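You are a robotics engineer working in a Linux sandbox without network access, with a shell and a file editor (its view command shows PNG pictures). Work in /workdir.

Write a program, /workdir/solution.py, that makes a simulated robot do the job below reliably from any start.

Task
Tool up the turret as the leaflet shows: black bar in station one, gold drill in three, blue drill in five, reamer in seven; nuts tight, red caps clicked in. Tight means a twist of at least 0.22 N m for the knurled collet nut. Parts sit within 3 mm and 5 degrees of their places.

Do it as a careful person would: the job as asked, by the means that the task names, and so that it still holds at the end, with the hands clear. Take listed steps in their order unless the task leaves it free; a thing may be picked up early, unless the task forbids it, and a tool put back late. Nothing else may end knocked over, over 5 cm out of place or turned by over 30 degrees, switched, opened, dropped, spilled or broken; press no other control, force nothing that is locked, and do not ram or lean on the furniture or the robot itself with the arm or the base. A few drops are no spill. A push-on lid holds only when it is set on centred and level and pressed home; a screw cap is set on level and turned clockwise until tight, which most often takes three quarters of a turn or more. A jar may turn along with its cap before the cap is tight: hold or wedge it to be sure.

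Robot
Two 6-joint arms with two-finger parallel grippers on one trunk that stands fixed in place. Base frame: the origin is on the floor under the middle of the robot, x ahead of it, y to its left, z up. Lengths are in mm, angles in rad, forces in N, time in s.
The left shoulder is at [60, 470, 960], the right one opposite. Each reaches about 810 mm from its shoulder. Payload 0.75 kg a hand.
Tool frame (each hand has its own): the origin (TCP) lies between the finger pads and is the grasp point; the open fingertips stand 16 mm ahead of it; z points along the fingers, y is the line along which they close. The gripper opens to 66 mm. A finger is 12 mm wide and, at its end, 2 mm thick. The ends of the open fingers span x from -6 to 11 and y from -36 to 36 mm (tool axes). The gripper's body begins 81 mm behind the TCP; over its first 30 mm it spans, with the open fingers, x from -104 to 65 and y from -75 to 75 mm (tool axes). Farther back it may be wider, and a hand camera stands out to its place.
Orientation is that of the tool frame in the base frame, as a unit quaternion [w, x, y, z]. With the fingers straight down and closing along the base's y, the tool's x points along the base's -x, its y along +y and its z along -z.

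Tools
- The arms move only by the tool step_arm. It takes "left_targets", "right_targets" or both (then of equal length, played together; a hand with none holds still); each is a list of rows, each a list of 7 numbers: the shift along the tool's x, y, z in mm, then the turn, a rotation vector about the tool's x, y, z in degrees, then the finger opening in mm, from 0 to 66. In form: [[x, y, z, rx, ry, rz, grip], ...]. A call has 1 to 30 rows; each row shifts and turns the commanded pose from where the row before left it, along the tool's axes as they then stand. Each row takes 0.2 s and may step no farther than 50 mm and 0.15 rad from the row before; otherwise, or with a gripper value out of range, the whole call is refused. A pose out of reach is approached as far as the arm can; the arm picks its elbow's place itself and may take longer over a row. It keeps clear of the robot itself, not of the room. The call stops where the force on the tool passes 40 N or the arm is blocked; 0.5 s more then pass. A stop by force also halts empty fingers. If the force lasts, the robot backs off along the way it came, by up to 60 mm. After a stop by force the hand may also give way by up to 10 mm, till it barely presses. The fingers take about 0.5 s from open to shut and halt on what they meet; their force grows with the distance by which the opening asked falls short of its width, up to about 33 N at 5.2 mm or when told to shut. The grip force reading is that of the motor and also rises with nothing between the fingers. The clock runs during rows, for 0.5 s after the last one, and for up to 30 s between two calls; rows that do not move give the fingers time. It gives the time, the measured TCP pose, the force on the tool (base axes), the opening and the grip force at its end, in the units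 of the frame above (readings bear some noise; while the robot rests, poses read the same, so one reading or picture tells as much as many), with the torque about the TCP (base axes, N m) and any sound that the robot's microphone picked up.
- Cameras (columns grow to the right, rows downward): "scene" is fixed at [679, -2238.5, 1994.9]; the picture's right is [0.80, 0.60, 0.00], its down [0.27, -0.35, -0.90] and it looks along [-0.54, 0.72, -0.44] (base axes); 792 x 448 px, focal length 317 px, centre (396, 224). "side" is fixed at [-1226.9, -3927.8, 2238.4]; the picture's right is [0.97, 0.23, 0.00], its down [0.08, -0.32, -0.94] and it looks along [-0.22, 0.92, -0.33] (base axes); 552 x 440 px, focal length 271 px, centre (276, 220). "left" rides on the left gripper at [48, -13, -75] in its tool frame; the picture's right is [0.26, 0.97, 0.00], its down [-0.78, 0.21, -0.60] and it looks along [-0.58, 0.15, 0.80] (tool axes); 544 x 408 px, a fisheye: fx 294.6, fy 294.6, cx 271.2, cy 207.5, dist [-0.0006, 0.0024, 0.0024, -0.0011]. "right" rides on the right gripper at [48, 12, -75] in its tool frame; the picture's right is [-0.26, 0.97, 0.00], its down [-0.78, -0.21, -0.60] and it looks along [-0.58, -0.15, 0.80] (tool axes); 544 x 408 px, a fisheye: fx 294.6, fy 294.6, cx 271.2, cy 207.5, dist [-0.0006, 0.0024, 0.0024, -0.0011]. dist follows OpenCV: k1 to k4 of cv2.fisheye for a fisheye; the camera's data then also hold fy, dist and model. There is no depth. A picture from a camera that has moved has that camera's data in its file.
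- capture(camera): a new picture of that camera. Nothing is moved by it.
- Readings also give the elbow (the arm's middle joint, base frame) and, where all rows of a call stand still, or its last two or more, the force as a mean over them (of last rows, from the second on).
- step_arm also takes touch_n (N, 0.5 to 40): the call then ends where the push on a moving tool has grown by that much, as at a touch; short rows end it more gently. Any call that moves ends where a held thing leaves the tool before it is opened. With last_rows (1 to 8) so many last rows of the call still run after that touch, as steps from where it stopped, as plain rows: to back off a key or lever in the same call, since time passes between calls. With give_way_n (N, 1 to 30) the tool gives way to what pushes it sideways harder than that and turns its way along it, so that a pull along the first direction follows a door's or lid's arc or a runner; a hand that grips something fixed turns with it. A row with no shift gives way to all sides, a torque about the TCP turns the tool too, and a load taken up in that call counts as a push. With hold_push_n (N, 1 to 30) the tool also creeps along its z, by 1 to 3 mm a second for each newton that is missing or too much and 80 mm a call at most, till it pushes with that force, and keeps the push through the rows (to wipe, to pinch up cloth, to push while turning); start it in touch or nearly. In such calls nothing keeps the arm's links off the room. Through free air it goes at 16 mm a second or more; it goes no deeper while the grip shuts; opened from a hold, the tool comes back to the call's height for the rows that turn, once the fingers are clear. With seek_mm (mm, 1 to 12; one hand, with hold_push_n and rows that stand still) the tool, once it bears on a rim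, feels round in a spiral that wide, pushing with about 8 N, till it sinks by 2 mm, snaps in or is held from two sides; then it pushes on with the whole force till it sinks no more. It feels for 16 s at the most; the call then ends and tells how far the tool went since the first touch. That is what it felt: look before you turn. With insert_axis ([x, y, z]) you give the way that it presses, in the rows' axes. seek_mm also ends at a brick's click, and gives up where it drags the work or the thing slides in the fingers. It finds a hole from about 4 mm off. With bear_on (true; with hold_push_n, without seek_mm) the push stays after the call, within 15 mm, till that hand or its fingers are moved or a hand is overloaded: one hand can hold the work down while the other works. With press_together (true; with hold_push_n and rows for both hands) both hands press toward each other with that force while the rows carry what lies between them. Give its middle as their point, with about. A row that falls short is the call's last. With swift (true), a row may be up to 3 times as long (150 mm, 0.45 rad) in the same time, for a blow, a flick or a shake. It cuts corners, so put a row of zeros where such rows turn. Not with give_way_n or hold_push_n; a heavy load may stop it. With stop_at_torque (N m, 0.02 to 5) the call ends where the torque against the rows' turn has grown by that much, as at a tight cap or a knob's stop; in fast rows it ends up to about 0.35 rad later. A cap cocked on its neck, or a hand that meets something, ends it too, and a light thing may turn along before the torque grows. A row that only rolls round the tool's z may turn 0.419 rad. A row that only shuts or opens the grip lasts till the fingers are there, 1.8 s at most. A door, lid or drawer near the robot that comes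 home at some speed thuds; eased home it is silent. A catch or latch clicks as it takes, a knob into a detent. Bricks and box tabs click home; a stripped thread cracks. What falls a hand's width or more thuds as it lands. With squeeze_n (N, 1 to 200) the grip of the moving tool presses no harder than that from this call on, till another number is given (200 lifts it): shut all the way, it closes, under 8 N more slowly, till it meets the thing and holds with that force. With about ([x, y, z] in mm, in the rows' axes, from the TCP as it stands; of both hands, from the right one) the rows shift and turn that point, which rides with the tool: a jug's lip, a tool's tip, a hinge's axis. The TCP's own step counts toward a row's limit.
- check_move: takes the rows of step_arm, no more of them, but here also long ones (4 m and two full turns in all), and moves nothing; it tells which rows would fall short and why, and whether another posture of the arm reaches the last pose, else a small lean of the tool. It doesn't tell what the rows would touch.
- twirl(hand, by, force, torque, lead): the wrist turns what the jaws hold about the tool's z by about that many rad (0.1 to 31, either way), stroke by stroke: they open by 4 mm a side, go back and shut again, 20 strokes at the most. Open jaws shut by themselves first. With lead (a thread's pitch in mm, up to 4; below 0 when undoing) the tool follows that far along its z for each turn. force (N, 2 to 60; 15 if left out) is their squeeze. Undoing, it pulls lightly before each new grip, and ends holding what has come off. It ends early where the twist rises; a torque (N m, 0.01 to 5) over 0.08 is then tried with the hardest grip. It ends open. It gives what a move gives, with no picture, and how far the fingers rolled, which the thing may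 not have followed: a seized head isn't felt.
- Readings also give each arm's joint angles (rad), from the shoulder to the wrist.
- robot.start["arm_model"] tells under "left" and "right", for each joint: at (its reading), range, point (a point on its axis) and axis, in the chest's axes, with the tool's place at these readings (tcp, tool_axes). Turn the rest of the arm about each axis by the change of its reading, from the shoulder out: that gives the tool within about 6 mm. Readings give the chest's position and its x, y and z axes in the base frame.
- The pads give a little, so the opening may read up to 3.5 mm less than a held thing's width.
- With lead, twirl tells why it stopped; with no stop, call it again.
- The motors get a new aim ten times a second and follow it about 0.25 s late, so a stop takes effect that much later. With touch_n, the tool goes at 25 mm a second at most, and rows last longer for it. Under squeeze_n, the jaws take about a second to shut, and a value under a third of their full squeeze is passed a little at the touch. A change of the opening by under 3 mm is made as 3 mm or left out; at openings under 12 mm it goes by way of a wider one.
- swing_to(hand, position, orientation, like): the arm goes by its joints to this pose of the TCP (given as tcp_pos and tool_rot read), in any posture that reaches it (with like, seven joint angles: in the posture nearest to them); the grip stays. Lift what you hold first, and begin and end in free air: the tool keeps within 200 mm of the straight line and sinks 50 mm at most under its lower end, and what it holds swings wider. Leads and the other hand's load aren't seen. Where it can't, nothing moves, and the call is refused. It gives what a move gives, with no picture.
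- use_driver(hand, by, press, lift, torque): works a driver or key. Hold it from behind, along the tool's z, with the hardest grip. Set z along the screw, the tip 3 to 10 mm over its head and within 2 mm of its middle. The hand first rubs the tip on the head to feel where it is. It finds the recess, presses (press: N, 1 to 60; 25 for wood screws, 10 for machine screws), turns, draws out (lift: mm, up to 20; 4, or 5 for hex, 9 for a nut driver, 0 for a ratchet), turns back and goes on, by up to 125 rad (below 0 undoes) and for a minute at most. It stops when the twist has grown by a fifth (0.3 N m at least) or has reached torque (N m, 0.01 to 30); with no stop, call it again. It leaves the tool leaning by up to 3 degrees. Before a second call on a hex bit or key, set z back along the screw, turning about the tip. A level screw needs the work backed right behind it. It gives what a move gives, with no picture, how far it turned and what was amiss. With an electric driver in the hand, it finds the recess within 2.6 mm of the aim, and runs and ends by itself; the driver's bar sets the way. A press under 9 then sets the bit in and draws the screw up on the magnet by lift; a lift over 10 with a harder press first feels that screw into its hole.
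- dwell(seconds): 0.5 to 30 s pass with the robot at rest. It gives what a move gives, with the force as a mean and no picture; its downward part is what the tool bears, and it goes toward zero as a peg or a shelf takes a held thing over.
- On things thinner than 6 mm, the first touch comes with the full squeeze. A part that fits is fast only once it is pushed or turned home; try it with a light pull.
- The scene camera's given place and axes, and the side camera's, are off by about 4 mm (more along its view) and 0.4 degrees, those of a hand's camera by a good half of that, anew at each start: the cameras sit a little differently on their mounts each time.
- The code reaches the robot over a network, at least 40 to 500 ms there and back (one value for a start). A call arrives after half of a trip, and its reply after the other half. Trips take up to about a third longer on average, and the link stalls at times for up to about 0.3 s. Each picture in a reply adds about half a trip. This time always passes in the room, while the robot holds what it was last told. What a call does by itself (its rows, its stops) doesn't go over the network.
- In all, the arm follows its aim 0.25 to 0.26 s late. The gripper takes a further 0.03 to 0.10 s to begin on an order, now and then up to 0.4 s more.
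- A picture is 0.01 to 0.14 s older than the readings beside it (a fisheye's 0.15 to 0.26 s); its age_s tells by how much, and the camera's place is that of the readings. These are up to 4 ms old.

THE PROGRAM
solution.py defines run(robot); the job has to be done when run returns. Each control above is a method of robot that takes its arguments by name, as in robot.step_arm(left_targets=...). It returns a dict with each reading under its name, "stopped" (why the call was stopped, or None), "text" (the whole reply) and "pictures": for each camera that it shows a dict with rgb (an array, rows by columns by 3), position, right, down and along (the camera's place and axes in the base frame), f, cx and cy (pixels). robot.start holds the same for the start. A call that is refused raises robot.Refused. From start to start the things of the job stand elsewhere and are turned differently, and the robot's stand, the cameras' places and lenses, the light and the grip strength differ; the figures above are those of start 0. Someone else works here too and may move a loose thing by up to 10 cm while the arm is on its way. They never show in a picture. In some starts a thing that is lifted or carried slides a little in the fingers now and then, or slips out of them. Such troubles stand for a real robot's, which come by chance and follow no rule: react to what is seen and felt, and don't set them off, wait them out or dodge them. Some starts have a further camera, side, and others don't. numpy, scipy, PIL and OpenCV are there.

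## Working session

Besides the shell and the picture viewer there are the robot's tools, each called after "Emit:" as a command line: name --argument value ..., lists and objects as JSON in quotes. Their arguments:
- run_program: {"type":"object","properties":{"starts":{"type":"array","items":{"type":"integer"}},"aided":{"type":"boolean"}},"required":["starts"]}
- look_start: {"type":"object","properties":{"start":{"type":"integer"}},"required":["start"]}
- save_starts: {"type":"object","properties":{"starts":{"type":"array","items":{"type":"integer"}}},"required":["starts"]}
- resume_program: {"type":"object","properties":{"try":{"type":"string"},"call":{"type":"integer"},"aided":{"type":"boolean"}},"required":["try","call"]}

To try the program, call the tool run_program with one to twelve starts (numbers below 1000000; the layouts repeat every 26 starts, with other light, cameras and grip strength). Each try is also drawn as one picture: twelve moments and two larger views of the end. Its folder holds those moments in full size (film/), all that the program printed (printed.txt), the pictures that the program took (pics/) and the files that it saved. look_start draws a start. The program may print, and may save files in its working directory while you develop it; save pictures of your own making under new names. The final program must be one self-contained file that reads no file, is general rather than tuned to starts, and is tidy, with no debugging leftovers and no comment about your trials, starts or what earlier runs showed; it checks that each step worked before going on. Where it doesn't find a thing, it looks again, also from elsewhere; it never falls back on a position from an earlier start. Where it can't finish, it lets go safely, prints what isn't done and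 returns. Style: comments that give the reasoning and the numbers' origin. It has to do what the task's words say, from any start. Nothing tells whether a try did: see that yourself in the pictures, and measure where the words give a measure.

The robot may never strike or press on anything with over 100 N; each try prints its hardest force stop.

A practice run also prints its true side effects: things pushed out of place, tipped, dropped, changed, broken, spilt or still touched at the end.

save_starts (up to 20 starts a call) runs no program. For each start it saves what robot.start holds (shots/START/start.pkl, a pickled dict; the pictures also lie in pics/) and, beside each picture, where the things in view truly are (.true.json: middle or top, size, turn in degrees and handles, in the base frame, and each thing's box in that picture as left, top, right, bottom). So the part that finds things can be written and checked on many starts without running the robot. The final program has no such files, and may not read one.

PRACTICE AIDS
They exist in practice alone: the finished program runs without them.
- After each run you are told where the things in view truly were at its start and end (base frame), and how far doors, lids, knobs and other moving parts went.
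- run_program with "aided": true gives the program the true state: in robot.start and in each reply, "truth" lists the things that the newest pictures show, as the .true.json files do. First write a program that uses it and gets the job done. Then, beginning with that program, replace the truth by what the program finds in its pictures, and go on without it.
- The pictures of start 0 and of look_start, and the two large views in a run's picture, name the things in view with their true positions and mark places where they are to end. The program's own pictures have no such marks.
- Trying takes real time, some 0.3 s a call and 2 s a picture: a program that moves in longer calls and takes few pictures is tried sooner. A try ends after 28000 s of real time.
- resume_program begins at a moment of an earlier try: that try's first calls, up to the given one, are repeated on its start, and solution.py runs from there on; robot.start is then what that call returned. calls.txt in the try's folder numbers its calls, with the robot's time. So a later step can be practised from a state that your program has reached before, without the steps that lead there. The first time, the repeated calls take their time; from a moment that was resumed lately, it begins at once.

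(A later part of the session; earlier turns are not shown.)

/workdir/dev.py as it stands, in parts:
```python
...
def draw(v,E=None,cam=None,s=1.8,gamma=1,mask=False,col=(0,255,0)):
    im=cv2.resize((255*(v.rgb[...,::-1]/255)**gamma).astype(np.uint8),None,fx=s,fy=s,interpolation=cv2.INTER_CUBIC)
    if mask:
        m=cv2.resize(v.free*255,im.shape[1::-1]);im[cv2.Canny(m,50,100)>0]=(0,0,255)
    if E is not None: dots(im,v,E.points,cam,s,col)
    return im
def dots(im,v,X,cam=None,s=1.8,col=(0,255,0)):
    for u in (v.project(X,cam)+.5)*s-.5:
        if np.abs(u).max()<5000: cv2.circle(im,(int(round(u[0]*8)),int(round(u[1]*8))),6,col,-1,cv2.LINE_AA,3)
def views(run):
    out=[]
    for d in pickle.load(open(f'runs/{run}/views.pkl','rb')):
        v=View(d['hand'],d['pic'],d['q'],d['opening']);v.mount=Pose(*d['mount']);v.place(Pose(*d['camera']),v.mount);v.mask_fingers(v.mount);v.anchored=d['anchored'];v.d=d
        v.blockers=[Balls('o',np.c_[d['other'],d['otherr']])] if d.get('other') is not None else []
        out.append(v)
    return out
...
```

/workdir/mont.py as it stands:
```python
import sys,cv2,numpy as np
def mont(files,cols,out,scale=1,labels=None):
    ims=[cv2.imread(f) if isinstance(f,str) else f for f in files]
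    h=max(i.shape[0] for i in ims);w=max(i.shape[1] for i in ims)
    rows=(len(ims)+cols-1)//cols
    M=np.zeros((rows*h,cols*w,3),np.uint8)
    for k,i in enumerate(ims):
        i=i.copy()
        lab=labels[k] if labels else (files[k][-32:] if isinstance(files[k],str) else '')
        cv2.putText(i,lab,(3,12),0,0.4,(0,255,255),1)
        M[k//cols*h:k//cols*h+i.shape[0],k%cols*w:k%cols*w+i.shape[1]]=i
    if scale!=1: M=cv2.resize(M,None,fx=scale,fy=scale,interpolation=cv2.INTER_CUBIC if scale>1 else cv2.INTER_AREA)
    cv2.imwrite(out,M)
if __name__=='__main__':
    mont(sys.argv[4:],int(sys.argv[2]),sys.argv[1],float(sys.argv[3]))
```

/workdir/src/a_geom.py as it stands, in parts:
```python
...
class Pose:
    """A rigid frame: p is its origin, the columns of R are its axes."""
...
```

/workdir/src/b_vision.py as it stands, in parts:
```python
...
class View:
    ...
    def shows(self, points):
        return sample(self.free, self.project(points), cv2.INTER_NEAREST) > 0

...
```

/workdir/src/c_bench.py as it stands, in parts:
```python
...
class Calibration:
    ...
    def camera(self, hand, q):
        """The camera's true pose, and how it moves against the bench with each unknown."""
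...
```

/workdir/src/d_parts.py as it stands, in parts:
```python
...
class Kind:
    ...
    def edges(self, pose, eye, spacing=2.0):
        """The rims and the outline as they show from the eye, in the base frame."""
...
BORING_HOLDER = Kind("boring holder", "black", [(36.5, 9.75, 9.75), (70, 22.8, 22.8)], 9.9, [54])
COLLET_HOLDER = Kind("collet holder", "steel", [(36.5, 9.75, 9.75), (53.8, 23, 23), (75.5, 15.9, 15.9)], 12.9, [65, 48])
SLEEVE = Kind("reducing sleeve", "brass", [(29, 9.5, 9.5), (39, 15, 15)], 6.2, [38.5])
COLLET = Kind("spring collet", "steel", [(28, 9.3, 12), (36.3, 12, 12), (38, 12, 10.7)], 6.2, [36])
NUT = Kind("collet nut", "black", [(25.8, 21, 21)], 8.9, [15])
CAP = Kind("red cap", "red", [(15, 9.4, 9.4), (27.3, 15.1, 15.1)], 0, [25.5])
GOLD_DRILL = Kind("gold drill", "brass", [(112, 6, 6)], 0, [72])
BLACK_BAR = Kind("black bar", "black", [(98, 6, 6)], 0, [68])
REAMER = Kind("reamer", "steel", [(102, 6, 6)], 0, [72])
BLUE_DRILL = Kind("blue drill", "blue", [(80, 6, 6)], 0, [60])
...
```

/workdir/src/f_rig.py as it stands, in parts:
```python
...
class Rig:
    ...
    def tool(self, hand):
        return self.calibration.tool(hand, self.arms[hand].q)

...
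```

```bash
cd /workdir && cat src/e_room.py src/f_rig.py
```

```text
# ------------------------------------------------------------------------------ keeping clear
def balls_along(a, b, first, last):
    """Overlapping balls (x, y, z, radius) from a to b."""
    a, b = np.r_[a, first], np.r_[b, last]
    return np.linspace(a, b, max(2, math.ceil(norm(b[:3] - a[:3]) / (0.9 * max(first, last))) + 1))


# The hand, as one hand's camera shows the other: fingers, rail, camera, bracket and wrist. The
# balls behind the fingers are 4 mm too large, as the arm's place is less sure than the tool's.
FINGER_BALLS = np.vstack(
    [balls_along((tip, 1.3, 14.6), (pad, 4.5, 0), 1.8, 3.8) for tip, pad in ((0.6, -3.5), (3.8, 2.5), (7.1, 8.5))]
    + [balls_along((pad, 6.3, -6), (root, 16, -50), 5.3, 11) for pad, root in ((-4.5, -17), (2, 0), (8, 18))]
    + [balls_along((-14, 18, -68), (14, 18, -68), 13, 13)])
PALM_BALLS = np.vstack(
    [balls_along((x, -66, -86), (x, 66, -86), 14, 14) for x in (-10, 10)]
    + [balls_along((30, 11, -85), (51, 13, -82), 12, 14), balls_along((-28, 0, -94), (-28, 0, -120), 16, 20)]
    + [balls_along((-60, y, -122), (-92, y, -112), 18, 19) for y in (-12, 12)]
    + [balls_along((0, 0, -118), (0, 0, -200), 25, 36)]) + [0, 0, 0, 4]
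LINK_RADIUS = 42.0


def hand_balls(hand, opening):
    fingers = [(FINGER_BALLS + [0, opening / 2, 0, 0]) * [1, side, 1, 1] for side in (-1, 1)]
    return np.vstack(fingers + [PALM_BALLS * [1, MIRROR[hand], 1, 1]])


def link_balls(places):
    share = np.linspace(0, 1, 7)[:, None]
    points = np.vstack([places[0] + share * (places[1] - places[0]), places[1] + share * (places[2] - places[1])])
    return np.c_[points[3:], np.full(len(points) - 3, LINK_RADIUS)]


def placed(balls, pose):
    return np.c_[pose(balls[:, :3]), balls[:, 3]]


class Balls:
    """A solid made of balls."""

    def __init__(self, name, balls):
        self.name, self.points, self.radii = name, balls[:, :3], balls[:, 3]
        self.centre = self.points.mean(0)
        self.reach = float((np.linalg.norm(self.points - self.centre, axis=1) + self.radii).max())

    def distance(self, points):
        return (np.linalg.norm(points[..., None, :] - self.points, axis=-1) - self.radii).min(-1)

    def hides(self, eye, points, grow=0.0):
        rays, centres = points - eye, self.points - eye
        length = np.linalg.norm(rays, axis=-1)[..., None] + 1e-9
        along = rays @ centres.T / length
        nearest = np.clip(along, 0, length)
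        return ((centres ** 2).sum(1) - 2 * along * nearest + nearest ** 2 < (self.radii + grow) ** 2).any(-1)


def clearance(balls, solids, enough=40.0):
    """The least gap between the balls and the solids, where that is less than enough."""
    points, radii = balls[:, :3], balls[:, 3]
    low, high = (points - radii[:, None]).min(0), (points + radii[:, None]).max(0)
    least = enough
    for solid in solids:
        if norm(solid.centre - np.clip(solid.centre, low, high)) - solid.reach < least:
            near = ((points - solid.centre) ** 2).sum(1) < (solid.reach + radii + max(least, 0)) ** 2
            if near.any():
                least = min(least, float((solid.distance(points[near]) - radii[near]).min()))
    return least


def raised(hand, q, height):
    """The posture swung up about the shoulder by that height; the wrist keeps the hand's lean."""
    tool = forward(hand, q)
    swing = height / max(norm((tool.p - SHOULDER[hand])[:2]), 200)
    straight_up = inverse(hand, tool.shifted(UP * height))
    if joint_room(straight_up) > 0 and np.abs(straight_up - q).max() < 1.2:
        return straight_up
    return np.clip(q + swing * np.array([0, -1, 0, 0, math.cos(q[3]), 0]), JOINT_LOW, JOINT_HIGH)


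def between(path, step=0.06):
    """The path with postures put in so that no joint moves more than a step."""
    return [a + (b - a) * share for a, b in zip(path, path[1:])
            for share in np.linspace(0, 1, math.ceil(np.abs(b - a).max() / step) + 1)[1:]]


# ----------------------------------------------------------------------------- driving the arms
class Trouble(Exception):
    """A step did not come out as it should."""


# Friction holds each joint until its command is this far ahead of it (read off the joints' lag
# in either direction, and taken a little low, since too much would make the arm overshoot).
SLACK = np.array([2.6, 6.5, 5.0, 0.5, 1.5, 4.5]) * 1e-3
OPEN = 66.0


def frame(position, axes):
    return Pose(position, Rotation.from_matrix(np.array(axes, float).T).as_matrix())


def picture_pose(picture):
    return frame(picture["position"], [picture[name] for name in ("right", "down", "along")])


def refined(hand, q, pose):
    """Joint readings, sharpened by a reading of the tool's pose; both are rounded."""
    J = jacobian(hand, q) / spread(0.2, 0.06)[:, None]
    miss = forward(hand, q).step_to(pose) / spread(0.2, 0.06)
    return q + np.linalg.solve(J.T @ J + np.eye(6) / (0.15 * DEG) ** 2, J.T @ miss)


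class Arm:
    def __init__(self, hand):
        self.hand = hand
        self.way = np.zeros(6)  # the direction in which each joint last went
        self.grip = OPEN
        self.load = None
        self.q = self.opening = self.force = None

    def read(self, reply):
        w, *xyz = reply[f"{self.hand}_tool_rot"]
        pose = Pose(reply[f"{self.hand}_tcp_pos"], Rotation.from_quat([*xyz, w]).as_matrix())
        self.q = refined(self.hand, np.array(reply[f"{self.hand}_joint angles"])[REAL_JOINTS], pose)
        self.opening = reply[f"{self.hand}_gripper_width"]
        self.force = np.array(reply[f"{self.hand}_contact_force"])

    def row(self, shift=(0, 0, 0), rotation=(0, 0, 0)):
        return [float(v) for v in (*shift, *np.degrees(rotation), self.grip)]

    def rows(self, path, step=40.0, swing=0.13):
        """The rows that lead the joints from where they are along the path.

        Each joint's command leads by its slack, so that it sets off at once when it turns back.
        """
        rows, q = [], self.q
        command = forward(self.hand, q + self.way * SLACK)
        for goal in path:
            self.way = np.where(np.abs(goal - q) > 0.6e-3, np.sign(goal - q), self.way)
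            count = 1
            while True:
                poses = [command] + [forward(self.hand, q + (goal - q) * k / count + self.way * SLACK)
                                     for k in range(1, count + 1)]
                moves = [a.inv() @ b for a, b in zip(poses, poses[1:])]
                size = max(max(norm(m.p) / step, norm(turn_of(m.R)) / swing) for m in moves)
                if size <= 1:
                    break
                count = max(count + 1, math.ceil(count * min(size, 6)))
            rows += [self.row(m.p, turn_of(m.R)) for m in moves]
            command, q = poses[-1], goal
        return rows


class Rig:
    """The robot's controls, in true poses."""

    def __init__(self, robot):
        self.robot = robot
        self.arms = {hand: Arm(hand) for hand in HANDS}
        self.reply = None
        self.read(robot.start)
        self.calibration = Calibration(MOUNTS)

    def read(self, reply):
        self.reply = reply
        for arm in self.arms.values():
            arm.read(reply)
        return reply

    def tool(self, hand):
        return self.calibration.tool(hand, self.arms[hand].q)

    def send(self, hand, rows, **options):
        """Plays rows; returns why they stopped early, or None."""
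        for first in range(0, len(rows), 30):
            reply = self.read(self.robot.step_arm(**{f"{hand}_targets": rows[first:first + 30]}, **options))
            if reply["stopped"]:
                return reply["stopped"]
        return None

    def follow(self, hand, path, step=40.0, rest=0, **options):
        arm = self.arms[hand]
        return self.send(hand, arm.rows(path, step) + [arm.row()] * rest, **options)

    def line(self, hand, start, end, spacing=12.0):
        """The postures along a straight move of the tool, without the first."""
        step = start.step_to(end)
        count = math.ceil(max(norm(step[:3]) / spacing, norm(step[3:]) / 0.1, 1e-6))
        path = [self.calibration.joints(hand, start.nudged(step * k / count)) for k in range(1, count + 1)]
        if any(joint_room(q) < -0.07 for q in path):
            raise Trouble(f"the {hand} arm cannot follow a straight line there")
        return path

    def glide(self, hand, goal, spacing=12.0, rest=0, **options):
        return self.follow(hand, self.line(hand, self.tool(hand), goal, spacing), rest=rest, **options)

    def settle(self, hand, goal, point, within=(0.8, 1.5), tries=7):
        """Brings a point of the tool to its place in the goal pose, within so much (level, in height).

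        The joints stick and slip, so each try ends a little differently; returns the last miss.
        """
        for attempt in range(tries + 1):
            miss = self.tool(hand)(point) - goal(point)
            if attempt == tries or (norm(miss[:2]) < within[0] + 0.1 * attempt and abs(miss[2]) < within[1] + 0.2 * attempt):
                return miss
            stop = self.glide(hand, goal, rest=1)
            if stop:
                raise Trouble(f"the {hand} hand met something: {stop}")

    def set_grip(self, hand, opening, **options):
        arm = self.arms[hand]
        arm.grip = float(np.clip(opening, 0, OPEN))
        self.send(hand, [arm.row()], **options)

    def picture(self, hand):
        picture = self.robot.capture(camera=hand)["pictures"][hand]
        arm = self.arms[hand]
        # The picture's own pose is the finest reading of the arm that there is.
        arm.q = refined(hand, arm.q, picture_pose(picture) @ MOUNTS[hand].inv())
        return View(hand, picture, arm.q, arm.opening)

    def balls(self, hand, q=None, opening=None):
        """The arm with its hand and load, as balls in the base frame."""
        arm = self.arms[hand]
        q = arm.q if q is None else q
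        tool, places, _ = links(hand, q + self.calibration.arm(hand)[:6])
        own = hand_balls(hand, arm.opening if opening is None else opening)
        if arm.load:
            own = np.vstack([own, placed(arm.load.kind.balls, arm.load.grasp)])
        return placed(np.vstack([placed(own, tool), link_balls(places)]), self.calibration.trunk(hand))

    def other_arm(self, hand):
        balls = self.balls(OTHER[hand])
        # The robot keeps a wide berth of its own from the other arm, and stops short within it.
        return Balls("other arm", balls[balls[:, 3] > 8] + [0, 0, 0, 15])

    def route(self, hand, goal, solids):
        """A path of postures to the goal that keeps clear: the straight one, else over the top."""
        start = self.arms[hand].q
        solids = solids + [self.other_arm(hand)]
        ends = [clearance(self.balls(hand, q), solids) for q in (start, goal)]
        best = None
        for first, last in ((0, 0), (40, 40), (90, 90), (0, 90), (90, 0), (150, 150), (230, 230), (310, 310)):
            path = [start] + [raised(hand, q, up) for q, up in ((start, first), (goal, last)) if up] + [goal]
            postures = between(path)
            spare = math.inf
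            for q in postures:
                # On the move the arm trails and cuts corners by up to 20 mm; near the ends, where
                # it is slow, it has only to keep the gap that it has there.
                gone = [norm(forward(hand, q).p - forward(hand, end).p) for end in (start, goal)]
                needed = min(22.0, *(gap - 1.5 + 0.15 * way for gap, way in zip(ends, gone)))
                spare = min(spare, clearance(self.balls(hand, q), solids) - needed)
                if best and spare < best[0]:
                    break
            if spare >= 0:
                return path[1:]
            if best is None or spare > best[0]:
                best = spare, path[1:]
        if best[0] < -8:
            raise Trouble(f"the {hand} arm has no clear way")
        return best[1]

    def travel(self, hand, goal, solids, rest=0):
        path = self.route(hand, goal, solids)
        # The last twentieth goes in a row of its own, so that the arm does not swing past.
        before = path[-2] if len(path) > 1 else self.arms[hand].q
        stop = self.follow(hand, path[:-1] + [goal + 0.05 * (before - goal), goal], rest=rest)
        if stop:
            raise Trouble(f"the {hand} arm was stopped on its way: {stop}")
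```

```bash
cd /workdir && cat src/g_eyes.py src/i_plan.py
```

```text
# ------------------------------------------------------------------------------------ looking
TABLE_HEIGHT = 740.0  # only to begin the search with; the pictures then give the true one
PARKED = np.array([0.0, -0.55, 2.0, 0.0, 1.6, 0.0])


class Scout:
    """Takes pictures, and keeps the calibration and the list of parts up to date."""

    def __init__(self, rig):
        self.rig, self.calibration = rig, rig.calibration
        self.parts = []
        self.views = []
        self.filled = set()

    @property
    def bench(self):
        return self.calibration.bench

    def solids(self, without=()):
        if not self.calibration.sightings:
            return []
        return room_solids(self.bench) + [rod for part in self.parts if part.pose and part not in without
                                          for rod in part.solids()]

    def travel(self, hand, goal, rest=0, without=()):
        self.rig.travel(hand, goal, self.solids(without), rest)

    def park(self, hand):
        if np.abs(self.rig.arms[hand].q - PARKED).max() > 0.1:
            self.travel(hand, PARKED)

    def fit_mount(self, view):
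        """Finds from the fingers how the camera sits on the hand."""
        mount, edges = MOUNTS[view.hand], finger_edges(view.opening)
        view.mask_fingers(mount)
        doubt = np.diag(spread([2, 2, 3], 0.25) ** 2)
        fits = [fit_camera(view, mount, doubt, edges, (10, 6, 3, 2), mount.shifted(shift), masked=False)
                for shift in (np.zeros(3), *(2.5 * np.eye(3)), *(-2.5 * np.eye(3)))]
        mount, (information, _), agrees, _ = max(fits, key=lambda fit: fit[2])
        if agrees > 0.6:
            self.calibration.add_mount(view.hand, mount, information)

    def camera_from_turret(self, view):
        """A first pose for a camera that may be some degrees off, from the ring of stations."""
        calibration = self.calibration
        known = bool(calibration.sightings)
        found = find_turret(view, TURRET_TOP + (self.bench.p[2] if known else TABLE_HEIGHT))
        if found is None:
            return None
        pixels, numbers, middle = found
        if not known:
            calibration.put_bench(middle - UP * TURRET_TOP)
        expected, doubt = calibration.predict(view.hand, view.q)
        points, prior, camera = self.bench(np.array([station(n) for n in numbers])), np.linalg.inv(doubt), expected
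        for _ in range(8):
            seen = view.project(points, camera)
            J = np.stack([(view.project(points, camera.nudged(1e-4 * e)) - seen).ravel() / 1e-4 for e in np.eye(6)], 1)
            pull = J.T @ (pixels - seen).ravel() + prior @ camera.step_to(expected)
            camera = camera.nudged(np.linalg.solve(J.T @ J + prior, pull))
        return camera

    def look(self, hand):
        """Takes a picture and works out where the camera truly was."""
        calibration, view = self.calibration, self.rig.picture(hand)
        count = sum(sighting[0] == hand for sighting in calibration.sightings)
        if count < 3:
            self.fit_mount(view)
        mount = calibration.mount(hand)
        view.mask_fingers(mount)
        view.place(calibration.predict(hand, view.q)[0], mount)
        start = self.camera_from_turret(view) if count < 3 else view.camera
        if start is None:
            return view
        view.place(start, mount)
        expected, doubt = calibration.predict(hand, view.q)
        load = self.rig.arms[hand].load
        view.blockers = [self.rig.other_arm(hand)] + (load.solids(view.tool @ load.grasp) if load else [])
        parts = [rod for part in self.parts if part.pose for rod in part.solids()]
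        edges = visible_fixture_edges(view, self.bench, self.filled, parts + view.blockers)
        if len(edges) >= 40:
            camera, evidence, agrees, _ = fit_camera(view, expected, doubt, edges,
                                                     (8, 6, 4, 3, 2) if count < 6 else (5, 3, 2), start)
            if agrees > 0.45:
                on_bench = self.bench.inv() @ camera
                calibration.add(hand, view.q, camera, *evidence)
                view.place(self.bench @ on_bench, mount)
                view.anchored = True
        return view

    def viewpoint(self, hand, target, distance, towards, lean):
        """The posture from which the target is seen clear of the fingers, if the arm has one."""
        mount, R = self.calibration.mount(hand), aimed(towards, lean)
        sight = R @ mount.R @ unit([0.0, -0.27, 1.0])  # above the fingertips in the picture
        q = self.calibration.joints(hand, Pose(target - distance * sight - R @ mount.p, R))
        return q if joint_room(q) > 0 else None

    def find_bench(self):
        """Looks for the turret from high up, then calibrates each arm on it from all round."""
        for hand in HANDS:
            self.park(hand)
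        for hand in HANDS:
            s = MIRROR[hand]
            for x, y in ((480, 0), (480, -200), (400, 150), (620, -100)):
                guess = self.bench.p if self.calibration.sightings else np.array([x, s * y, TABLE_HEIGHT])
                q = self.viewpoint(hand, guess + UP * TURRET_TOP, 360, heading(guess - SHOULDER[hand]) + y / 1000, 0.2)
                if q is not None:
                    self.travel(hand, q, rest=2)
                    if self.look(hand).anchored:
                        break
            else:
                raise Trouble("the turret was not found")
            middle = self.bench(UP * TURRET_TOP)
            outward = heading(middle - SHOULDER[hand])
            for distance, swing, lean in ((320, -45, 15), (290, 40, 15), (280, 0, 45), (260, -75, 10), (260, 20, 0)):
                for more in (0, 10, 20, 30):
                    q = self.viewpoint(hand, middle, distance, outward + s * swing * DEG, (lean + more) * DEG)
                    if q is not None and clearance(self.rig.balls(hand, q), self.solids()) > 35:
                        self.travel(hand, q, rest=2)
                        self.views.append(self.look(hand))
                        break
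            self.park(hand)


# ---------------------------------------------------------------------------- choosing a grasp
PAD = np.array([3.5, 0.0, 10.0])  # the point of the tool that is put on a part's axis
BACK_OFF = 42.0  # from this far back along the fingers the hand has the part in view and is clear


class Hold:
    """A way to hold a part: the hand, its lean against the part's axis and the height gripped."""

    def __init__(self, hand, lean, height):
        self.hand, self.lean, self.height = hand, lean, height

    def tool(self, pose, spin):
        """The tool's pose on a part, coming at it from the side that spin gives."""
        R = aimed(spin, self.lean)
        return pose @ Pose(UP * self.height - R @ PAD, R)


class Site:
    """A place where a part rests or is to rest, and how far it has to be lifted to come free."""

    def __init__(self, pose, lift, solids):
        self.pose, self.lift, self.solids = pose, lift, solids
        self.options = {}


def backed_off(tool, distance=BACK_OFF):
    return tool.shifted(-distance * tool.R[:, 2])


def jaw_room(kind, height):
    return min(OPEN, 2 * kind.radius_at(height) + 16)


def strain(q):
    """What speaks against a posture: a straight elbow or wrist, and joints near their ends."""
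    return (max(0.0, 0.9 - q[2]) * 8 + max(0.0, 0.6 - q[4]) * 10 + 0.8 * abs(q[3])
            + max(0.0, 0.25 - joint_room(q)) * 10)


def best_spin(rig, kind, hold, site):
    """The best side from which to come at a site with this hold: (cost, spin), or None."""
    key = (hold.hand, round(hold.lean, 3), hold.height)
    if key in site.options:
        return site.options[key]
    hand, joints = hold.hand, rig.calibration.joints
    reachable = []
    for spin in np.arange(0, 360, 10) * DEG:
        tool = hold.tool(site.pose, spin)
        if tool.R[2, 2] > 0.05:
            continue
        poses, postures = [tool, tool.shifted(UP * site.lift), backed_off(tool)], []
        for pose in poses:
            q = joints(hand, pose)
            if joint_room(q) <= 0 or (postures and np.abs(q - postures[0]).max() > 0.9):
                break
            postures.append(q)
        else:
            reachable.append((max(strain(q) for q in postures), spin, poses, postures))
    best, own = None, hand_balls(hand, jaw_room(kind, hold.height))
    for cost, spin, (tool, lifted, back), postures in sorted(reachable, key=lambda option: option[0]):
        if best and cost >= best[0]:
            break
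        if clearance(placed(own, tool), site.solids, 1.0) < 0.5:
            continue
        # The fingertips end just over what the part stands on; the room to the sides is what counts.
        swept = [tool.shifted(6 * UP), backed_off(tool, BACK_OFF / 2), back, tool.shifted(UP * site.lift / 2), lifted]
        gap = clearance(np.vstack([placed(own, pose) for pose in swept] + [link_balls(links(hand, postures[0])[1])]),
                        site.solids, 7.0)
        cost += 2.5 * (7.0 - gap)
        if gap > 1.5 and (best is None or cost < best[0]):
            best = cost, spin
    site.options[key] = best
    return best


def best_carry(rig, kind, source, target, leans=None):
    """The best single grasp that takes a part from one site to the other.

    Returns (cost, hold, spin at the source, spin at the target), or None.
    """
    best = None
    # At about 30 degrees the camera sees both the part's foot and the hole under it.
    awkward = lambda lean: abs(lean - 30 * DEG) * 3 + (4 if lean < 10 * DEG else 0)
    for lean in sorted(np.arange(-150, 151, 10) * DEG if leans is None else leans, key=awkward):
        for rank, height in enumerate(kind.grips):
            for hand in HANDS:
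                cost, hold = awkward(lean) + 2 * rank, Hold(hand, lean, height)
                if best and cost >= best[0]:
                    continue
                there = best_spin(rig, kind, hold, target)
                here = there and best_spin(rig, kind, hold, source)
                if here and (best is None or cost + here[0] + there[0] < best[0]):
                    best = cost + here[0] + there[0], hold, here[1], there[1]
    return best
```

```bash
cd /workdir && cat xlog.py ex6.py dev.py build.py tab.py; ls runs runs/014_start0 | head -60
```

```text
import pickle
np.set_printoptions(precision=2,suppress=True,linewidth=200)
LOGF=open('log.txt','w')
def log(*a): print(*a,file=LOGF,flush=True)
class Spy:
    def __init__(s,robot): s._r=robot; s.start=robot.start; s.Refused=robot.Refused; s.calls=[('start',{},robot.start)]
    def __getattr__(s,name):
        def f(**k):
            r=getattr(s._r,name)(**k); s.calls.append((name,k,r)); return r
        return f
    def save(s): pickle.dump(s.calls,open('log.pkl','wb'))
SAVED=[]
_look=Scout.look
def _spy_look(self,hand):
    v=_look(self,hand);B=self.bench.inv()
    arms={h:(B@self.rig.tool(h)) for h in HANDS}
    SAVED.append(dict(hand=hand,pic=self.rig.robot.calls[-1][2]['pictures'][hand],q=v.q,opening=v.opening,anchored=v.anchored,camera=((B@v.camera).p,(B@v.camera).R),
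        mount=(self.calibration.mount(hand).p,self.calibration.mount(hand).R),bench=(self.bench.p,self.bench.R),tools={h:(a.p,a.R) for h,a in arms.items()},call=len(self.rig.robot.calls)-1,
        truth=self.rig.robot.calls[-1][2].get('truth'),other=B(v.blockers[0].points) if v.blockers else None,otherr=v.blockers[0].radii if v.blockers else None))
    v.index=len(SAVED)-1
    return v
Scout.look=_spy_look
def save_views(): pickle.dump(SAVED,open('views.pkl','wb'))
def truth_parts(robot):
    T={}
    for n,k,r in robot.calls:
        for t in r.get('truth') or []: T[(t['name'],tuple(t['centre']))]=t
    return list(T.values())
KN={'boring holder':BORING_HOLDER,'collet holder':COLLET_HOLDER,'reducing sleeve':SLEEVE,'spring collet':COLLET,'knurled collet nut':NUT,'blanking cap':CAP,'twist drill':GOLD_DRILL,'boring bar':BLACK_BAR,'reamer':REAMER,'short spot drill':BLUE_DRILL}
def truth_origin(T):
    d=[t for t in T if t['name']=='twist drill'][0]['centre']
    return np.array([round((d[0]-60)/5)*5,round((d[1]+192.5)/10)*10,740.])
def parts_from_truth(robot,sc):
    T=truth_parts(robot);O=truth_origin(T);robot.O=O
    sc.parts=[Part(KN[t['name']],sc.bench@Pose(np.r_[t['centre'][:2],t['foot_top_z'][0]]-O)) for t in T if t['name'] in KN]
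def truth_near(robot,sc,kind,p):
    T=robot.calls[-1][2].get('truth') or [];p=sc.bench.inv()(p)+robot.O
    c=[t for t in T if KN.get(t['name']) is kind]
    if not c: return None
    t=min(c,key=lambda t:norm(t['centre']-p));return np.array(t['centre'])-p,t['tilt'],t['yaw'],np.array(t['foot_top_z'])-740
def extra(r):
    return {k:v for k,v in r.items() if not k.startswith(('left_','right_','chest')) and k not in('text','truth','pictures','time') and 'allow a turn' not in k and v is not None}
def run(robot):
    robot=Spy(robot);rig=Rig(robot);sc=Scout(rig);cal=rig.calibration
    def rep(tag,h,goal=None):
        r=rig.reply;a=rig.arms[h]
        log('  %-8s'%tag,'t%.0f'%r['time'],'' if goal is None else rig.tool(h)(PAD)-goal(PAD),'F',a.force,'M',r[h+'_moment'],'w',a.opening,r[h+'_grip_force'],extra(r))
    def move(kind,near,target,depth,push,mode):
        part=min((p for p in sc.parts if p.kind is kind and p.pose),key=lambda p:norm(p.pose.p[:2]-near))
        sol=sc.solids([part]);src=Site(part.pose,45 if kind.radius<7 else 25,sol);dst=Site(target,depth+14,sol)
        c,hold,s0,s1=best_carry(rig,kind,src,dst,np.arange(0,81,10)*DEG);h=hold.hand;arm=rig.arms[h]
        log(kind.name,h,'lean',round(hold.lean/DEG),'spins',round(s0/DEG),round(s1/DEG),'cost %.1f'%c)
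        sc.park(OTHER[h])
        G=hold.tool(part.pose,s0);arm.grip=jaw_room(kind,hold.height)
        sc.travel(h,cal.joints(h,backed_off(G)),rest=2);v=sc.look(h);log('  view',v.index,v.anchored)
        rig.glide(h,backed_off(G,8),rest=1);rep('near',h,backed_off(G,8))
        rig.settle(h,G,PAD);rep('at',h,G)
        rig.set_grip(h,0);rep('shut',h,G)
        T=rig.tool(h);part.grasp=T.inv()@part.pose;part.grasp.p[1]-=part.grasp(UP*hold.height)[1];part.pose=None;arm.load=part
        rig.glide(h,T.shifted(UP*src.lift),rest=2);rep('lifted',h,T.shifted(UP*src.lift))
        P=hold.tool(target,s1);inhand=P@part.grasp;P=P.shifted(target.p-inhand.p)
        H=P.shifted(UP*(depth+12));sc.travel(h,cal.joints(h,H),rest=2)
        v=sc.look(h);SAVED[-1]['held']=(kind.name,part.grasp.p,part.grasp.R);log('  view',v.index,v.anchored,truth_near(robot,sc,kind,(v.tool@part.grasp)(UP*kind.length/2)))
        N=P.shifted(UP*(depth+4));m=rig.settle(h,N,part.grasp.p);rep('over',h,N)
        ax=[float(a) for a in -rig.tool(h).R[2]]
        if mode=='seek':
            rig.send(h,[arm.row()]*5,hold_push_n=push,seek_mm=4,insert_axis=ax);rep('seek',h,P)
        else:
            rig.glide(h,P.shifted(-UP*3),5,rest=1,touch_n=push);rep('line',h,P)
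        v=sc.look(h);log('  view',v.index,v.anchored,truth_near(robot,sc,kind,target(UP*kind.length/2)))
        rig.set_grip(h,jaw_room(kind,hold.height));rep('open',h,P)
        arm.load=None;part.pose=target
        rig.glide(h,backed_off(rig.tool(h)),rest=2)
        v=sc.look(h);log('  view',v.index,v.anchored,truth_near(robot,sc,kind,target(UP*kind.length/2)))
    try:
        sc.find_bench();parts_from_truth(robot,sc)
        def st(n,z): return sc.bench@Pose(station(n)+UP*z)
        move(CAP,(336,-212),st(2,-15),15,20,'seek');sc.filled.add(2)
        move(CAP,(572,-239),st(4,-15),15,25,'line');sc.filled.add(4)
        move(COLLET_HOLDER,(322,278),st(7,-36.5),36.5,10,'seek');sc.filled.add(7)
        move(COLLET,(279,-319),st(7,10),29,8,'seek')
        move(REAMER,(505,-382),st(7,12),36,8,'seek')
        move(BORING_HOLDER,(310,165),st(1,-36.5),36.5,12,'line');sc.filled.add(1)
        move(SLEEVE,(286,-203),st(1,4.5),29,8,'seek')
        move(BLACK_BAR,(505,-327),st(1,10),33,8,'seek')
    finally:
        save_views()
import glob,pickle,sys,time,json
for f in sorted(glob.glob('/workdir/src/*.py')): exec(compile(open(f).read(),f,'exec'))
from mont import mont
np.set_printoptions(precision=2,suppress=True,linewidth=200)
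def given(p): return Pose(p['position'],Rotation.from_matrix(np.array([p['right'],p['down'],p['along']]).T).as_matrix())
def mounts_of(S): return {h:forward(h,np.array(S['arm_model'][h]['at'])[REAL_JOINTS]).inv()@given(S['pictures'][h]) for h in HANDS}
def load(run):
    L=pickle.load(open(f'runs/{run}/log.pkl','rb'));S=L[0][2];M=mounts_of(S);V=[]
    for n,k,r in L:
        for h,p in r['pictures'].items():
            if h in HANDS:
                q=np.array(r[h+'_joint angles'])[REAL_JOINTS]
                v=View(h,p,q,r[h+'_gripper_width']);v.given=given(p);v.reply=r;V.append(v)
    return S,M,V
def draw(v,E=None,cam=None,s=1.8,gamma=1,mask=False,col=(0,255,0)):
    im=cv2.resize((255*(v.rgb[...,::-1]/255)**gamma).astype(np.uint8),None,fx=s,fy=s,interpolation=cv2.INTER_CUBIC)
    if mask:
        m=cv2.resize(v.free*255,im.shape[1::-1]);im[cv2.Canny(m,50,100)>0]=(0,0,255)
    if E is not None: dots(im,v,E.points,cam,s,col)
    return im
def dots(im,v,X,cam=None,s=1.8,col=(0,255,0)):
    for u in (v.project(X,cam)+.5)*s-.5:
        if np.abs(u).max()<5000: cv2.circle(im,(int(round(u[0]*8)),int(round(u[1]*8))),6,col,-1,cv2.LINE_AA,3)
def views(run):
    out=[]
    for d in pickle.load(open(f'runs/{run}/views.pkl','rb')):
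        v=View(d['hand'],d['pic'],d['q'],d['opening']);v.mount=Pose(*d['mount']);v.place(Pose(*d['camera']),v.mount);v.mask_fingers(v.mount);v.anchored=d['anchored'];v.d=d
        v.blockers=[Balls('o',np.c_[d['other'],d['otherr']])] if d.get('other') is not None else []
        out.append(v)
    return out
def crop(v,c,half=45,size=300,gamma=.8):
    """virtual pinhole looking at c, upright"""
    z=unit(c-v.camera.p);x=unit(cross(z,UP)) if abs(z[2])<.999 else np.array([0,1.,0]);y=cross(z,x)
    g=(np.arange(size)+.5)/size*2*half-half
    P=c+g[None,:,None]*x+g[:,None,None]*y
    im=sample(v.rgb,v.project(P),cv2.INTER_CUBIC)
    d=norm(c-v.camera.p)
    def pr(X):
        Y=X-v.camera.p;k=d/(Y@z);return (np.stack([Y@x*k,Y@y*k],-1)+half)/(2*half)*size-.5
    return (255*(im[...,::-1]/255)**gamma).astype(np.uint8).copy(),pr
def pts(im,U,col=(0,255,0),r=5):
    for u in U:
        if np.abs(u).max()<5000: cv2.circle(im,(int(round(u[0]*8)),int(round(u[1]*8))),r,col,-1,cv2.LINE_AA,3)
import glob,sys
def source(extra=()):
    return ''.join(open(f).read() for f in sorted(glob.glob('/workdir/src/*.py'))+list(extra))
if __name__=='__main__':
    open('/workdir/solution.py','w').write(source(sys.argv[1:]))
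import json,glob
for s in range(26):
    T={}
    for f in glob.glob(f'shots/{s}/pics/*.true.json'):
        for t in json.load(open(f))['things']:
            T[(t['name'],tuple(t['centre']))]=t
    print('---',s,len(T))
    for k in sorted(T):
        t=T[k]
        print('   %-20s %s yaw %4d tilt %3d z %s %s'%(t['name'],[int(v) for v in t['centre']],t['yaw'],t['tilt'],[int(v) for v in t['foot_top_z']],{a:b for a,b in t.items() if a not in('name','centre','yaw','tilt','foot_top_z','size','box')} or ''))
runs:
002_start1
004_start0
005_start0
006_start0
007_start0
007_start3
007_start8
008_start0
008_start3
008_start8
009_start0
010_start0
011_start0
012_start0
013_start0
014_start0

runs/014_start0:
calls.txt
film
film.png
log.txt
pics
printed.txt
solution.py
views.pkl
```

```bash
cd /workdir && git add -A src *.py >/dev/null 2>&1; git commit -qm wip; cat runs/014_start0/log.txt | cut -c1-330; cat mont.py; ls v | head -80
```

```text
red cap right lean 30 spins 130 270 cost 0.8
  view 9 True
  near     t64 [ 1.85  0.74 -0.66] F [2.1 0.4 3.8] M [-0.08, 0.19, -0.02] w 46.1 0.1 {}
  at       t66 [ 0.39 -0.22 -0.53] F [ 4.  -0.4  2.4] M [-0.07, 0.14, 0.02] w 46.1 0.1 {}
  shut     t67 [-0.38  0.1  -0.52] F [1.8 0.1 1.9] M [0.01, 0.06, -0.13] w 28.3 32.8 {}
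  lifted   t69 [-1.3  -0.44 -2.65] F [ 3.1 -0.6 -5.7] M [0.08, -0.01, 0.03] w 28.3 33.0 {}
  view 10 True (array([204.4 , -40.58, -76.13]), 0, -126.0, array([ 0., 28.]))
  over     t82 [ 0.24 -0.46 -0.8 ] F [ -8.2 -10.8   2.3] M [-0.13, 0.07, 0.11] w 28.3 32.9 {}
  seek     t87 [1.65 0.26 0.96] F [6.2 8.6 1.5] M [0.09, 0.09, 0.02] w 28.3 33.1 {'stopped': 'stopped in row 5 (right hand): it sank and bears again, or is held from two sides; the commanded pose is now the measured one', 'the right tool went since the first touch': [-0.3, -0.5, -1.1], 'heard': 'snap', 'stopped in row 5 (right h
  view 11 True (array([204.09, -41.33, -46.91]), 0, -126.0, array([ 0., 28.]))
  open     t89 [1.99 0.25 0.9 ] F [-2.3 -2.3  0. ] M [0.05, 0.1, 0.02] w 46.3 0.1 {}
  view 12 True (array([204.12, -41.27, -46.98]), 0, -126.0, array([ 0., 28.]))
red cap right lean 20 spins 10 40 cost 0.7
  view 13 False
  near     t100 [-0.29  0.11 -0.38] F [-11.3  -4.3   3.7] M [-0.07, 0.13, 0.05] w 46.3 0.1 {}
  at       t108 [0.94 0.96 0.69] F [ 1.4  0.1 -2.4] M [-0.07, 0.15, 0.07] w 46.3 0.1 {}
  shut     t109 [1.46 0.54 1.09] F [-0.4 -0.5 -0.2] M [-0.05, 0.16, 0.06] w 28.6 33.2 {}
  lifted   t111 [-2.36 -1.01 -6.22] F [ 0.7  1.  -6.1] M [0.05, -0.09, -0.08] w 28.6 32.6 {}
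  view 14 True (array([0.58, 0.78, 0.53]), 1, 38.0, array([ 83., 111.]))
  over     t117 [ 0.21  0.06 -0.8 ] F [-2.2  0.4  3.3] M [-0.06, 0.07, -0.08] w 28.6 32.8 {}
  line     t119 [ 5.62  3.85 13.52] F [-3.5 -2.1 15.2] M [-0.16, 0.31, -0.06] w 28.3 32.9 {}
  view 15 False (array([ 2.23,  1.7 , 10.39]), 17, 35.0, array([52., 89.]))
  open     t122 [4.05 2.13 4.64] F [-3.4 -2.8 -0.5] M [0.08, -0.11, -0.01] w 46.3 0.1 {}
  view 16 True (array([ 0.3 , -0.24,  2.43]), 0, 34.0, array([49., 77.]))
collet holder left lean 30 spins 200 300 cost 0.4
  view 17 True
  near     t138 [ 1.09 -0.65  1.06] F [ 0.6 -0.6  2.7] M [0.13, 0.11, 0.06] w 48.0 0.1 {}
  at       t140 [0.04 0.08 0.27] F [ 0.8 -0.6  3.8] M [0.15, 0.08, 0.02] w 48.0 0.1 {}
  shut     t142 [-0.52 -0.26 -0.5 ] F [0.2 0.7 2.9] M [0.04, -0.15, 0.19] w 31.2 32.9 {}
  lifted   t144 [-2.64  1.48 -6.27] F [-0.4  0.5 -9.5] M [-0.13, -0.16, -0.07] w 31.2 33.1 {}
  view 18 True (array([-0.45, -0.27, -0.11]), 1, 155.0, array([ 71., 148.]))
  over     t153 [ 0.64 -0.47 -0.55] F [ 6.4 -7.  -4.3] M [0.26, 0.0, -0.15] w 31.2 33.3 {}
  seek     t163 [ 1.14 -1.37  1.23] F [ 1.9 -3.6  2.7] M [0.18, 0.03, -0.01] w 30.7 32.3 {'stopped': 'stopped in row 5 (left hand): it sank and bears again, or is held from two sides; the commanded pose is now the measured one', 'the left tool went since the first touch': [-1.2, 0.9, -17.3], 'stopped in row 5 (left hand)': 'it s
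  view 19 True (array([ 0.1 , -0.1 ,  0.81]), 0, 160.0, array([ 26., 102.]))
  open     t165 [ 0.11 -0.75  0.65] F [-5.5  5.3 -1. ] M [-0.08, -0.15, -0.03] w 47.8 0.1 {}
  view 20 True (array([ 0.16, -0.16,  0.79]), 0, 160.0, array([ 26., 102.]))
spring collet right lean 30 spins 160 50 cost 0.3
  view 21 True
  near     t182 [-0.13  0.81  0.26] F [1.8 0.2 3.3] M [-0.12, 0.1, -0.04] w 40.3 0.1 {}
  at       t183 [ 0.48 -0.12 -0.55] F [ 1.9 -0.9  4.3] M [-0.1, 0.11, 0.0] w 40.3 0.1 {}
  shut     t184 [ 0.27 -0.02 -0.75] F [ 2.7 -1.3  5.3] M [-0.17, 0.1, 0.02] w 23.0 33.1 {}
  lifted   t186 [-1.96 -1.01 -1.98] F [-0.7 -2.3 -6.5] M [0.1, -0.15, 0.01] w 23.0 33.4 {}
  view 22 True (array([-0.72, -0.99, -0.27]), 2, 93.0, array([109., 148.]))
  over     t198 [-0.1  -0.48 -0.78] F [ 3.7  5.3 -1.1] M [0.03, -0.01, 0.1] w 23.0 33.1 {}
  seek     t218 [3.36 3.03 3.31] F [ 1.7  3.8 10. ] M [-0.23, 0.06, -0.1] w 23.0 32.9 {'the right tool went since the first touch': [0.1, 0.6, -1.0]}
  view 23 True (array([-0.03,  0.9 ,  4.08]), 1, 94.0, array([ 76., 114.]))
  open     t220 [3.62 3.82 4.29] F [3.9 5.3 0.2] M [-0.11, 0.12, 0.0] w 40.1 0.0 {}
  view 24 True (array([-0.05,  0.91,  4.09]), 0, 94.0, array([ 76., 114.]))
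reamer right lean 30 spins 160 50 cost 0.2
  view 25 True
  near     t233 [-0.65 -0.37 -6.17] F [18.1  0.6 -3.4] M [0.03, 0.12, -0.08] w 28.1 0.0 {}
  at       t236 [0.18 0.06 0.83] F [-7.  -1.5 -0.5] M [-0.15, -0.05, -0.13] w 28.1 0.0 {}
  shut     t237 [0.38 0.45 1.74] F [-12.3  -1.4  -1.1] M [-0.05, -0.14, -0.06] w 10.8 33.4 {}
  lifted   t239 [-1.38 -0.14 -3.81] F [ 0.5 -1.3 -7.3] M [0.01, -0.18, 0.08] w 10.8 33.0 {}
  view 26 True (array([-1.35, -0.94, -0.16]), 1, 160.0, array([124., 226.]))
  over     t256 [-1.6   0.28 -0.22] F [ -9.5 -11.7  -1.5] M [0.15, -0.05, 0.09] w 10.8 33.1 {}
  seek     t276 [ 5.43  4.6  -0.93] F [ 0.5  0.9 10.8] M [-0.07, 0.17, 0.08] w 10.8 33.1 {'the right tool went since the first touch': [1.9, 0.8, -2.9]}
  view 27 True (array([1.87, 1.95, 2.03]), 4, 152.0, array([ 76., 179.]))
  open     t279 [ 6.31  5.74 -0.41] F [4.7 6.6 0.7] M [-0.13, 0.07, 0.01] w 27.8 0.0 {}
  view 28 True (array([-0.12, -0.06,  2.05]), 0, 152.0, array([ 76., 178.]))
boring holder left lean 30 spins 180 300 cost 0.3
  view 29 False
  near     t297 [ 1.59 -1.26  0.55] F [ 1.2 -0.3  2.5] M [0.19, 0.08, 0.03] w 61.9 0.0 {}
  at       t299 [ 0.5  -0.15 -0.05] F [2.2 0.3 3. ] M [0.18, 0.06, 0.01] w 61.9 0.1 {}
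  shut     t301 [ 0.26 -0.07 -0.13] F [ 6.  -3.2  5.2] M [0.12, -0.01, -0.09] w 44.4 32.8 {}
  lifted   t303 [ -3.72   2.59 -10.33] F [  0.7   0.  -11.6] M [-0.22, -0.16, 0.0] w 44.4 33.3 {}
  view 30 True (array([-0.71,  0.6 ,  0.31]), 1, 166.0, array([ 76., 147.]))
  over     t319 [-1.51 -0.27 -1.72] F [  6.6 -13.9  -7.6] M [-0.15, -0.1, 0.11] w 44.4 33.1 {}
  line     t322 [ 1.93 -4.18 33.71] F [ 2.3 -5.8 -1.8] M [0.04, -0.01, 0.1] w 44.2 32.8 {'stopped': "stopped in row 8 (left hand): the force on the tool changed by as much as was asked; the commanded pose now lies on the row's line, as far along as the tool got", 'stopped in row 8 (left hand)': "the force on the tool changed by 
  view 31 True (array([ 0.96, -1.94, 33.54]), 5, 165.0, array([ 57., 132.]))
  open     t324 [ 1.91 -2.48 33.12] F [ 0.2 -0.4 -1.3] M [-0.2, -0.03, 0.02] w 61.2 0.0 {}
  view 32 True (array([0.01, 0.05, 0.56]), 0, 175.0, array([26., 96.]))
reducing sleeve right lean 30 spins 280 300 cost 0.6
  view 33 True
  near     t340 [ 0.9   1.51 -0.52] F [1.4 3.3 3.2] M [-0.11, 0.16, 0.03] w 45.8 0.1 {}
  at       t345 [ 0.82 -0.07  0.31] F [-0.8 -2.7 -1.1] M [-0.09, 0.15, 0.0] w 45.8 0.0 {}
  shut     t347 [1.28 0.83 0.39] F [-0.7 -2.3  0.2] M [-0.03, 0.03, -0.12] w 29.0 33.8 {}
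  lifted   t349 [-1.32 -1.19 -4.04] F [ 1.3  1.4 -6.8] M [0.12, -0.16, -0.01] w 29.0 32.5 {}
  view 34 True (array([ 0.35, -0.35, -0.32]), 0, -65.0, array([110., 149.]))
  over     t355 [-0.03  0.39  0.02] F [1.9 1.8 2.9] M [-0.1, 0.11, 0.06] w 29.0 33.1 {}
  seek     t375 [ 1.27  0.64 -1.29] F [ 0.5  8.8 10.9] M [-0.23, 0.35, -0.2] w 27.4 32.9 {'the right tool went since the first touch': [-0.1, 0.0, -2.4]}
  view 35 True (array([-0.01,  1.08,  1.91]), 0, -83.0, array([ 68., 107.]))
  open     t378 [ 2.03  1.35 -0.92] F [2.8 4.2 0.3] M [-0.13, -0.01, 0.05] w 46.3 0.0 {}
  view 36 True (array([-1.  ,  0.11,  0.9 ]), 0, -83.0, array([ 68., 107.]))
black bar right lean 30 spins 150 300 cost 0.6
  view 37 True
  near     t394 [-0.89  0.3  -5.87] F [17.7  1.8 -3.1] M [0.0, 0.15, -0.1] w 28.3 0.0 {}
  at       t395 [-0.03  0.18 -0.46] F [13.3  1.1 -3.5] M [0.08, 0.04, -0.07] w 28.3 0.0 {}
  shut     t397 [-0.09 -0.05 -0.37] F [14.   2.1 -0.1] M [0.07, 0.13, -0.04] w 10.8 32.7 {}
  lifted   t399 [-1.29 -0.4  -2.86] F [-0.4 -0.5 -5.6] M [0.04, -0.21, 0.07] w 10.8 32.7 {}
  view 38 True (array([-0.4 ,  1.16,  0.04]), 1, 60.0, array([121., 220.]))
  over     t416 [ 0.36  0.32 -0.94] F [ 5.8 11.3 -1.4] M [-0.03, 0.07, -0.18] w 10.8 32.7 {}
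  seek     t426 [-3.97 10.9  33.03] F [-2.4 -3.8 12.2] M [-0.33, 0.05, -0.18] w 10.8 32.9 {'the right tool went since the first touch': [-5.4, 9.7, -1.9]}
  view 39 True (array([-4.06,  9.99, 35.05]), 9, 61.0, array([106., 206.]))
  open     t429 [-4.11 11.16 33.23] F [-2.5 -3.8  0. ] M [0.1, -0.02, 0.07] w 27.8 0.0 {}
  view 40 True (array([ -67.07,   20.  , -100.94]), 107, -14.0, array([-1., 42.]))
import sys,cv2,numpy as np
def mont(files,cols,out,scale=1,labels=None):
    ims=[cv2.imread(f) if isinstance(f,str) else f for f in files]
    h=max(i.shape[0] for i in ims);w=max(i.shape[1] for i in ims)
    rows=(len(ims)+cols-1)//cols
    M=np.zeros((rows*h,cols*w,3),np.uint8)
    for k,i in enumerate(ims):
        i=i.copy()
        lab=labels[k] if labels else (files[k][-32:] if isinstance(files[k],str) else '')
        cv2.putText(i,lab,(3,12),0,0.4,(0,255,255),1)
        M[k//cols*h:k//cols*h+i.shape[0],k%cols*w:k%cols*w+i.shape[1]]=i
    if scale!=1: M=cv2.resize(M,None,fx=scale,fy=scale,interpolation=cv2.INTER_CUBIC if scale>1 else cv2.INTER_AREA)
    cv2.imwrite(out,M)
if __name__=='__main__':
    mont(sys.argv[4:],int(sys.argv[2]),sys.argv[1],float(sys.argv[3]))
a.png
b.pngbash: git: command not found
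```

View /workdir/runs/014_start0/film.png

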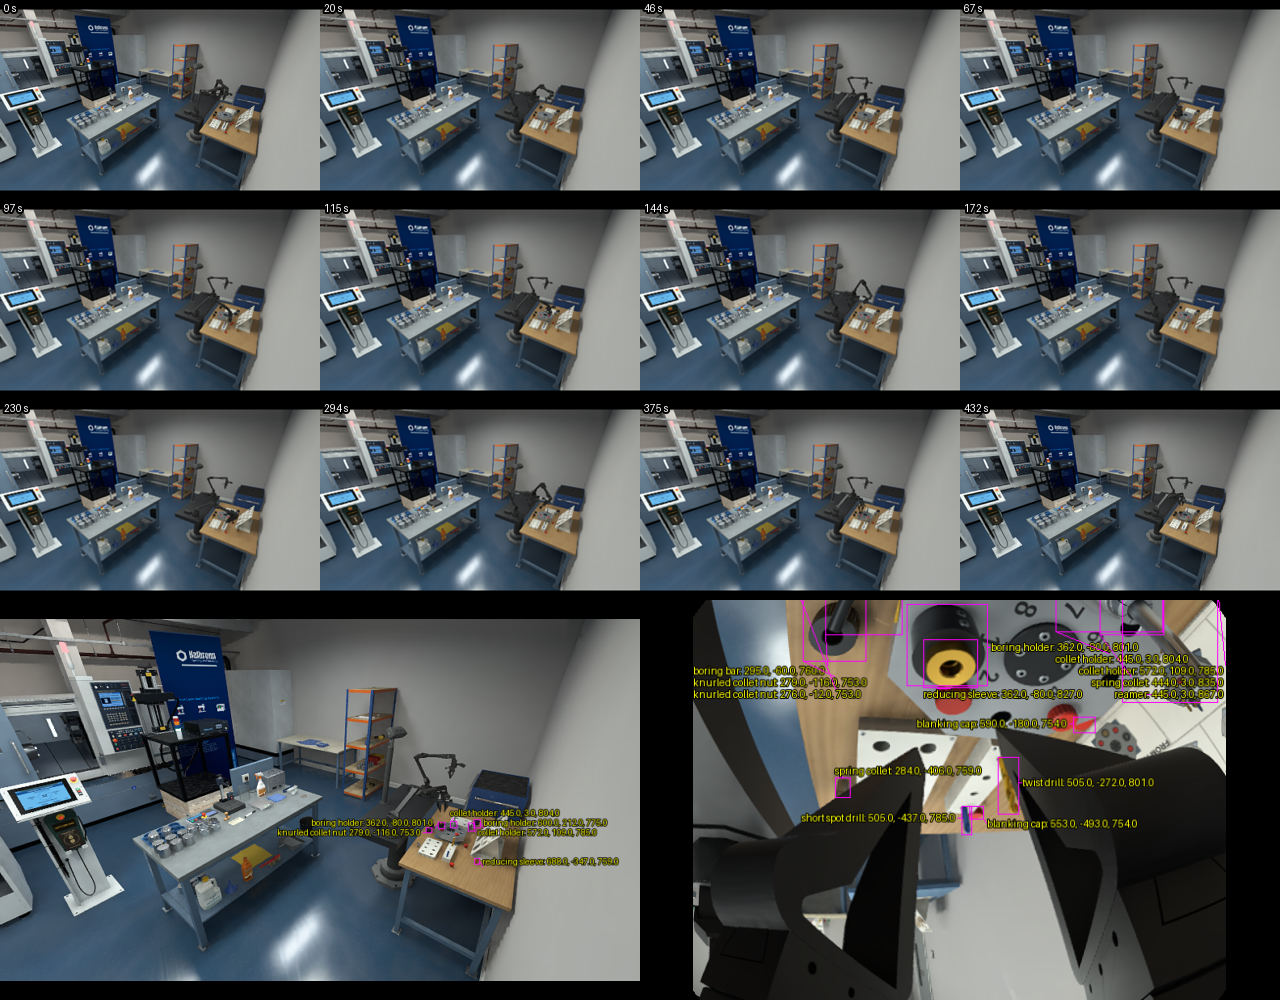

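```bash
cd /workdir && mkdir -p bak && cp -r src bak/src_c2 && cat > t12.py <<'E'
from dev import *
V=views('014_start0')
idx=[int(a) for a in sys.argv[1:]]
ims=[]
for i in idx:
    v=V[i];im=draw(v,s=1.0,gamma=.8)
    if 'held' in v.d:
        n,p,R=v.d['held'];k=[k for k in (BORING_HOLDER,COLLET_HOLDER,SLEEVE,COLLET,NUT,CAP,GOLD_DRILL,BLACK_BAR,REAMER,BLUE_DRILL) if k.name==n][0]
        E=k.edges(v.tool@Pose(p,R),v.camera.p,3);E=E[v.shows(E.points)]
        dots(im,v,E.points,s=1.0)
    ims.append(im)
mont(ims,3,'v/a.png',1,[str(i) for i in idx])
E
python3 t12.py 10 14 18 22 26 30 34 38 9
```

```text
(no output)
```

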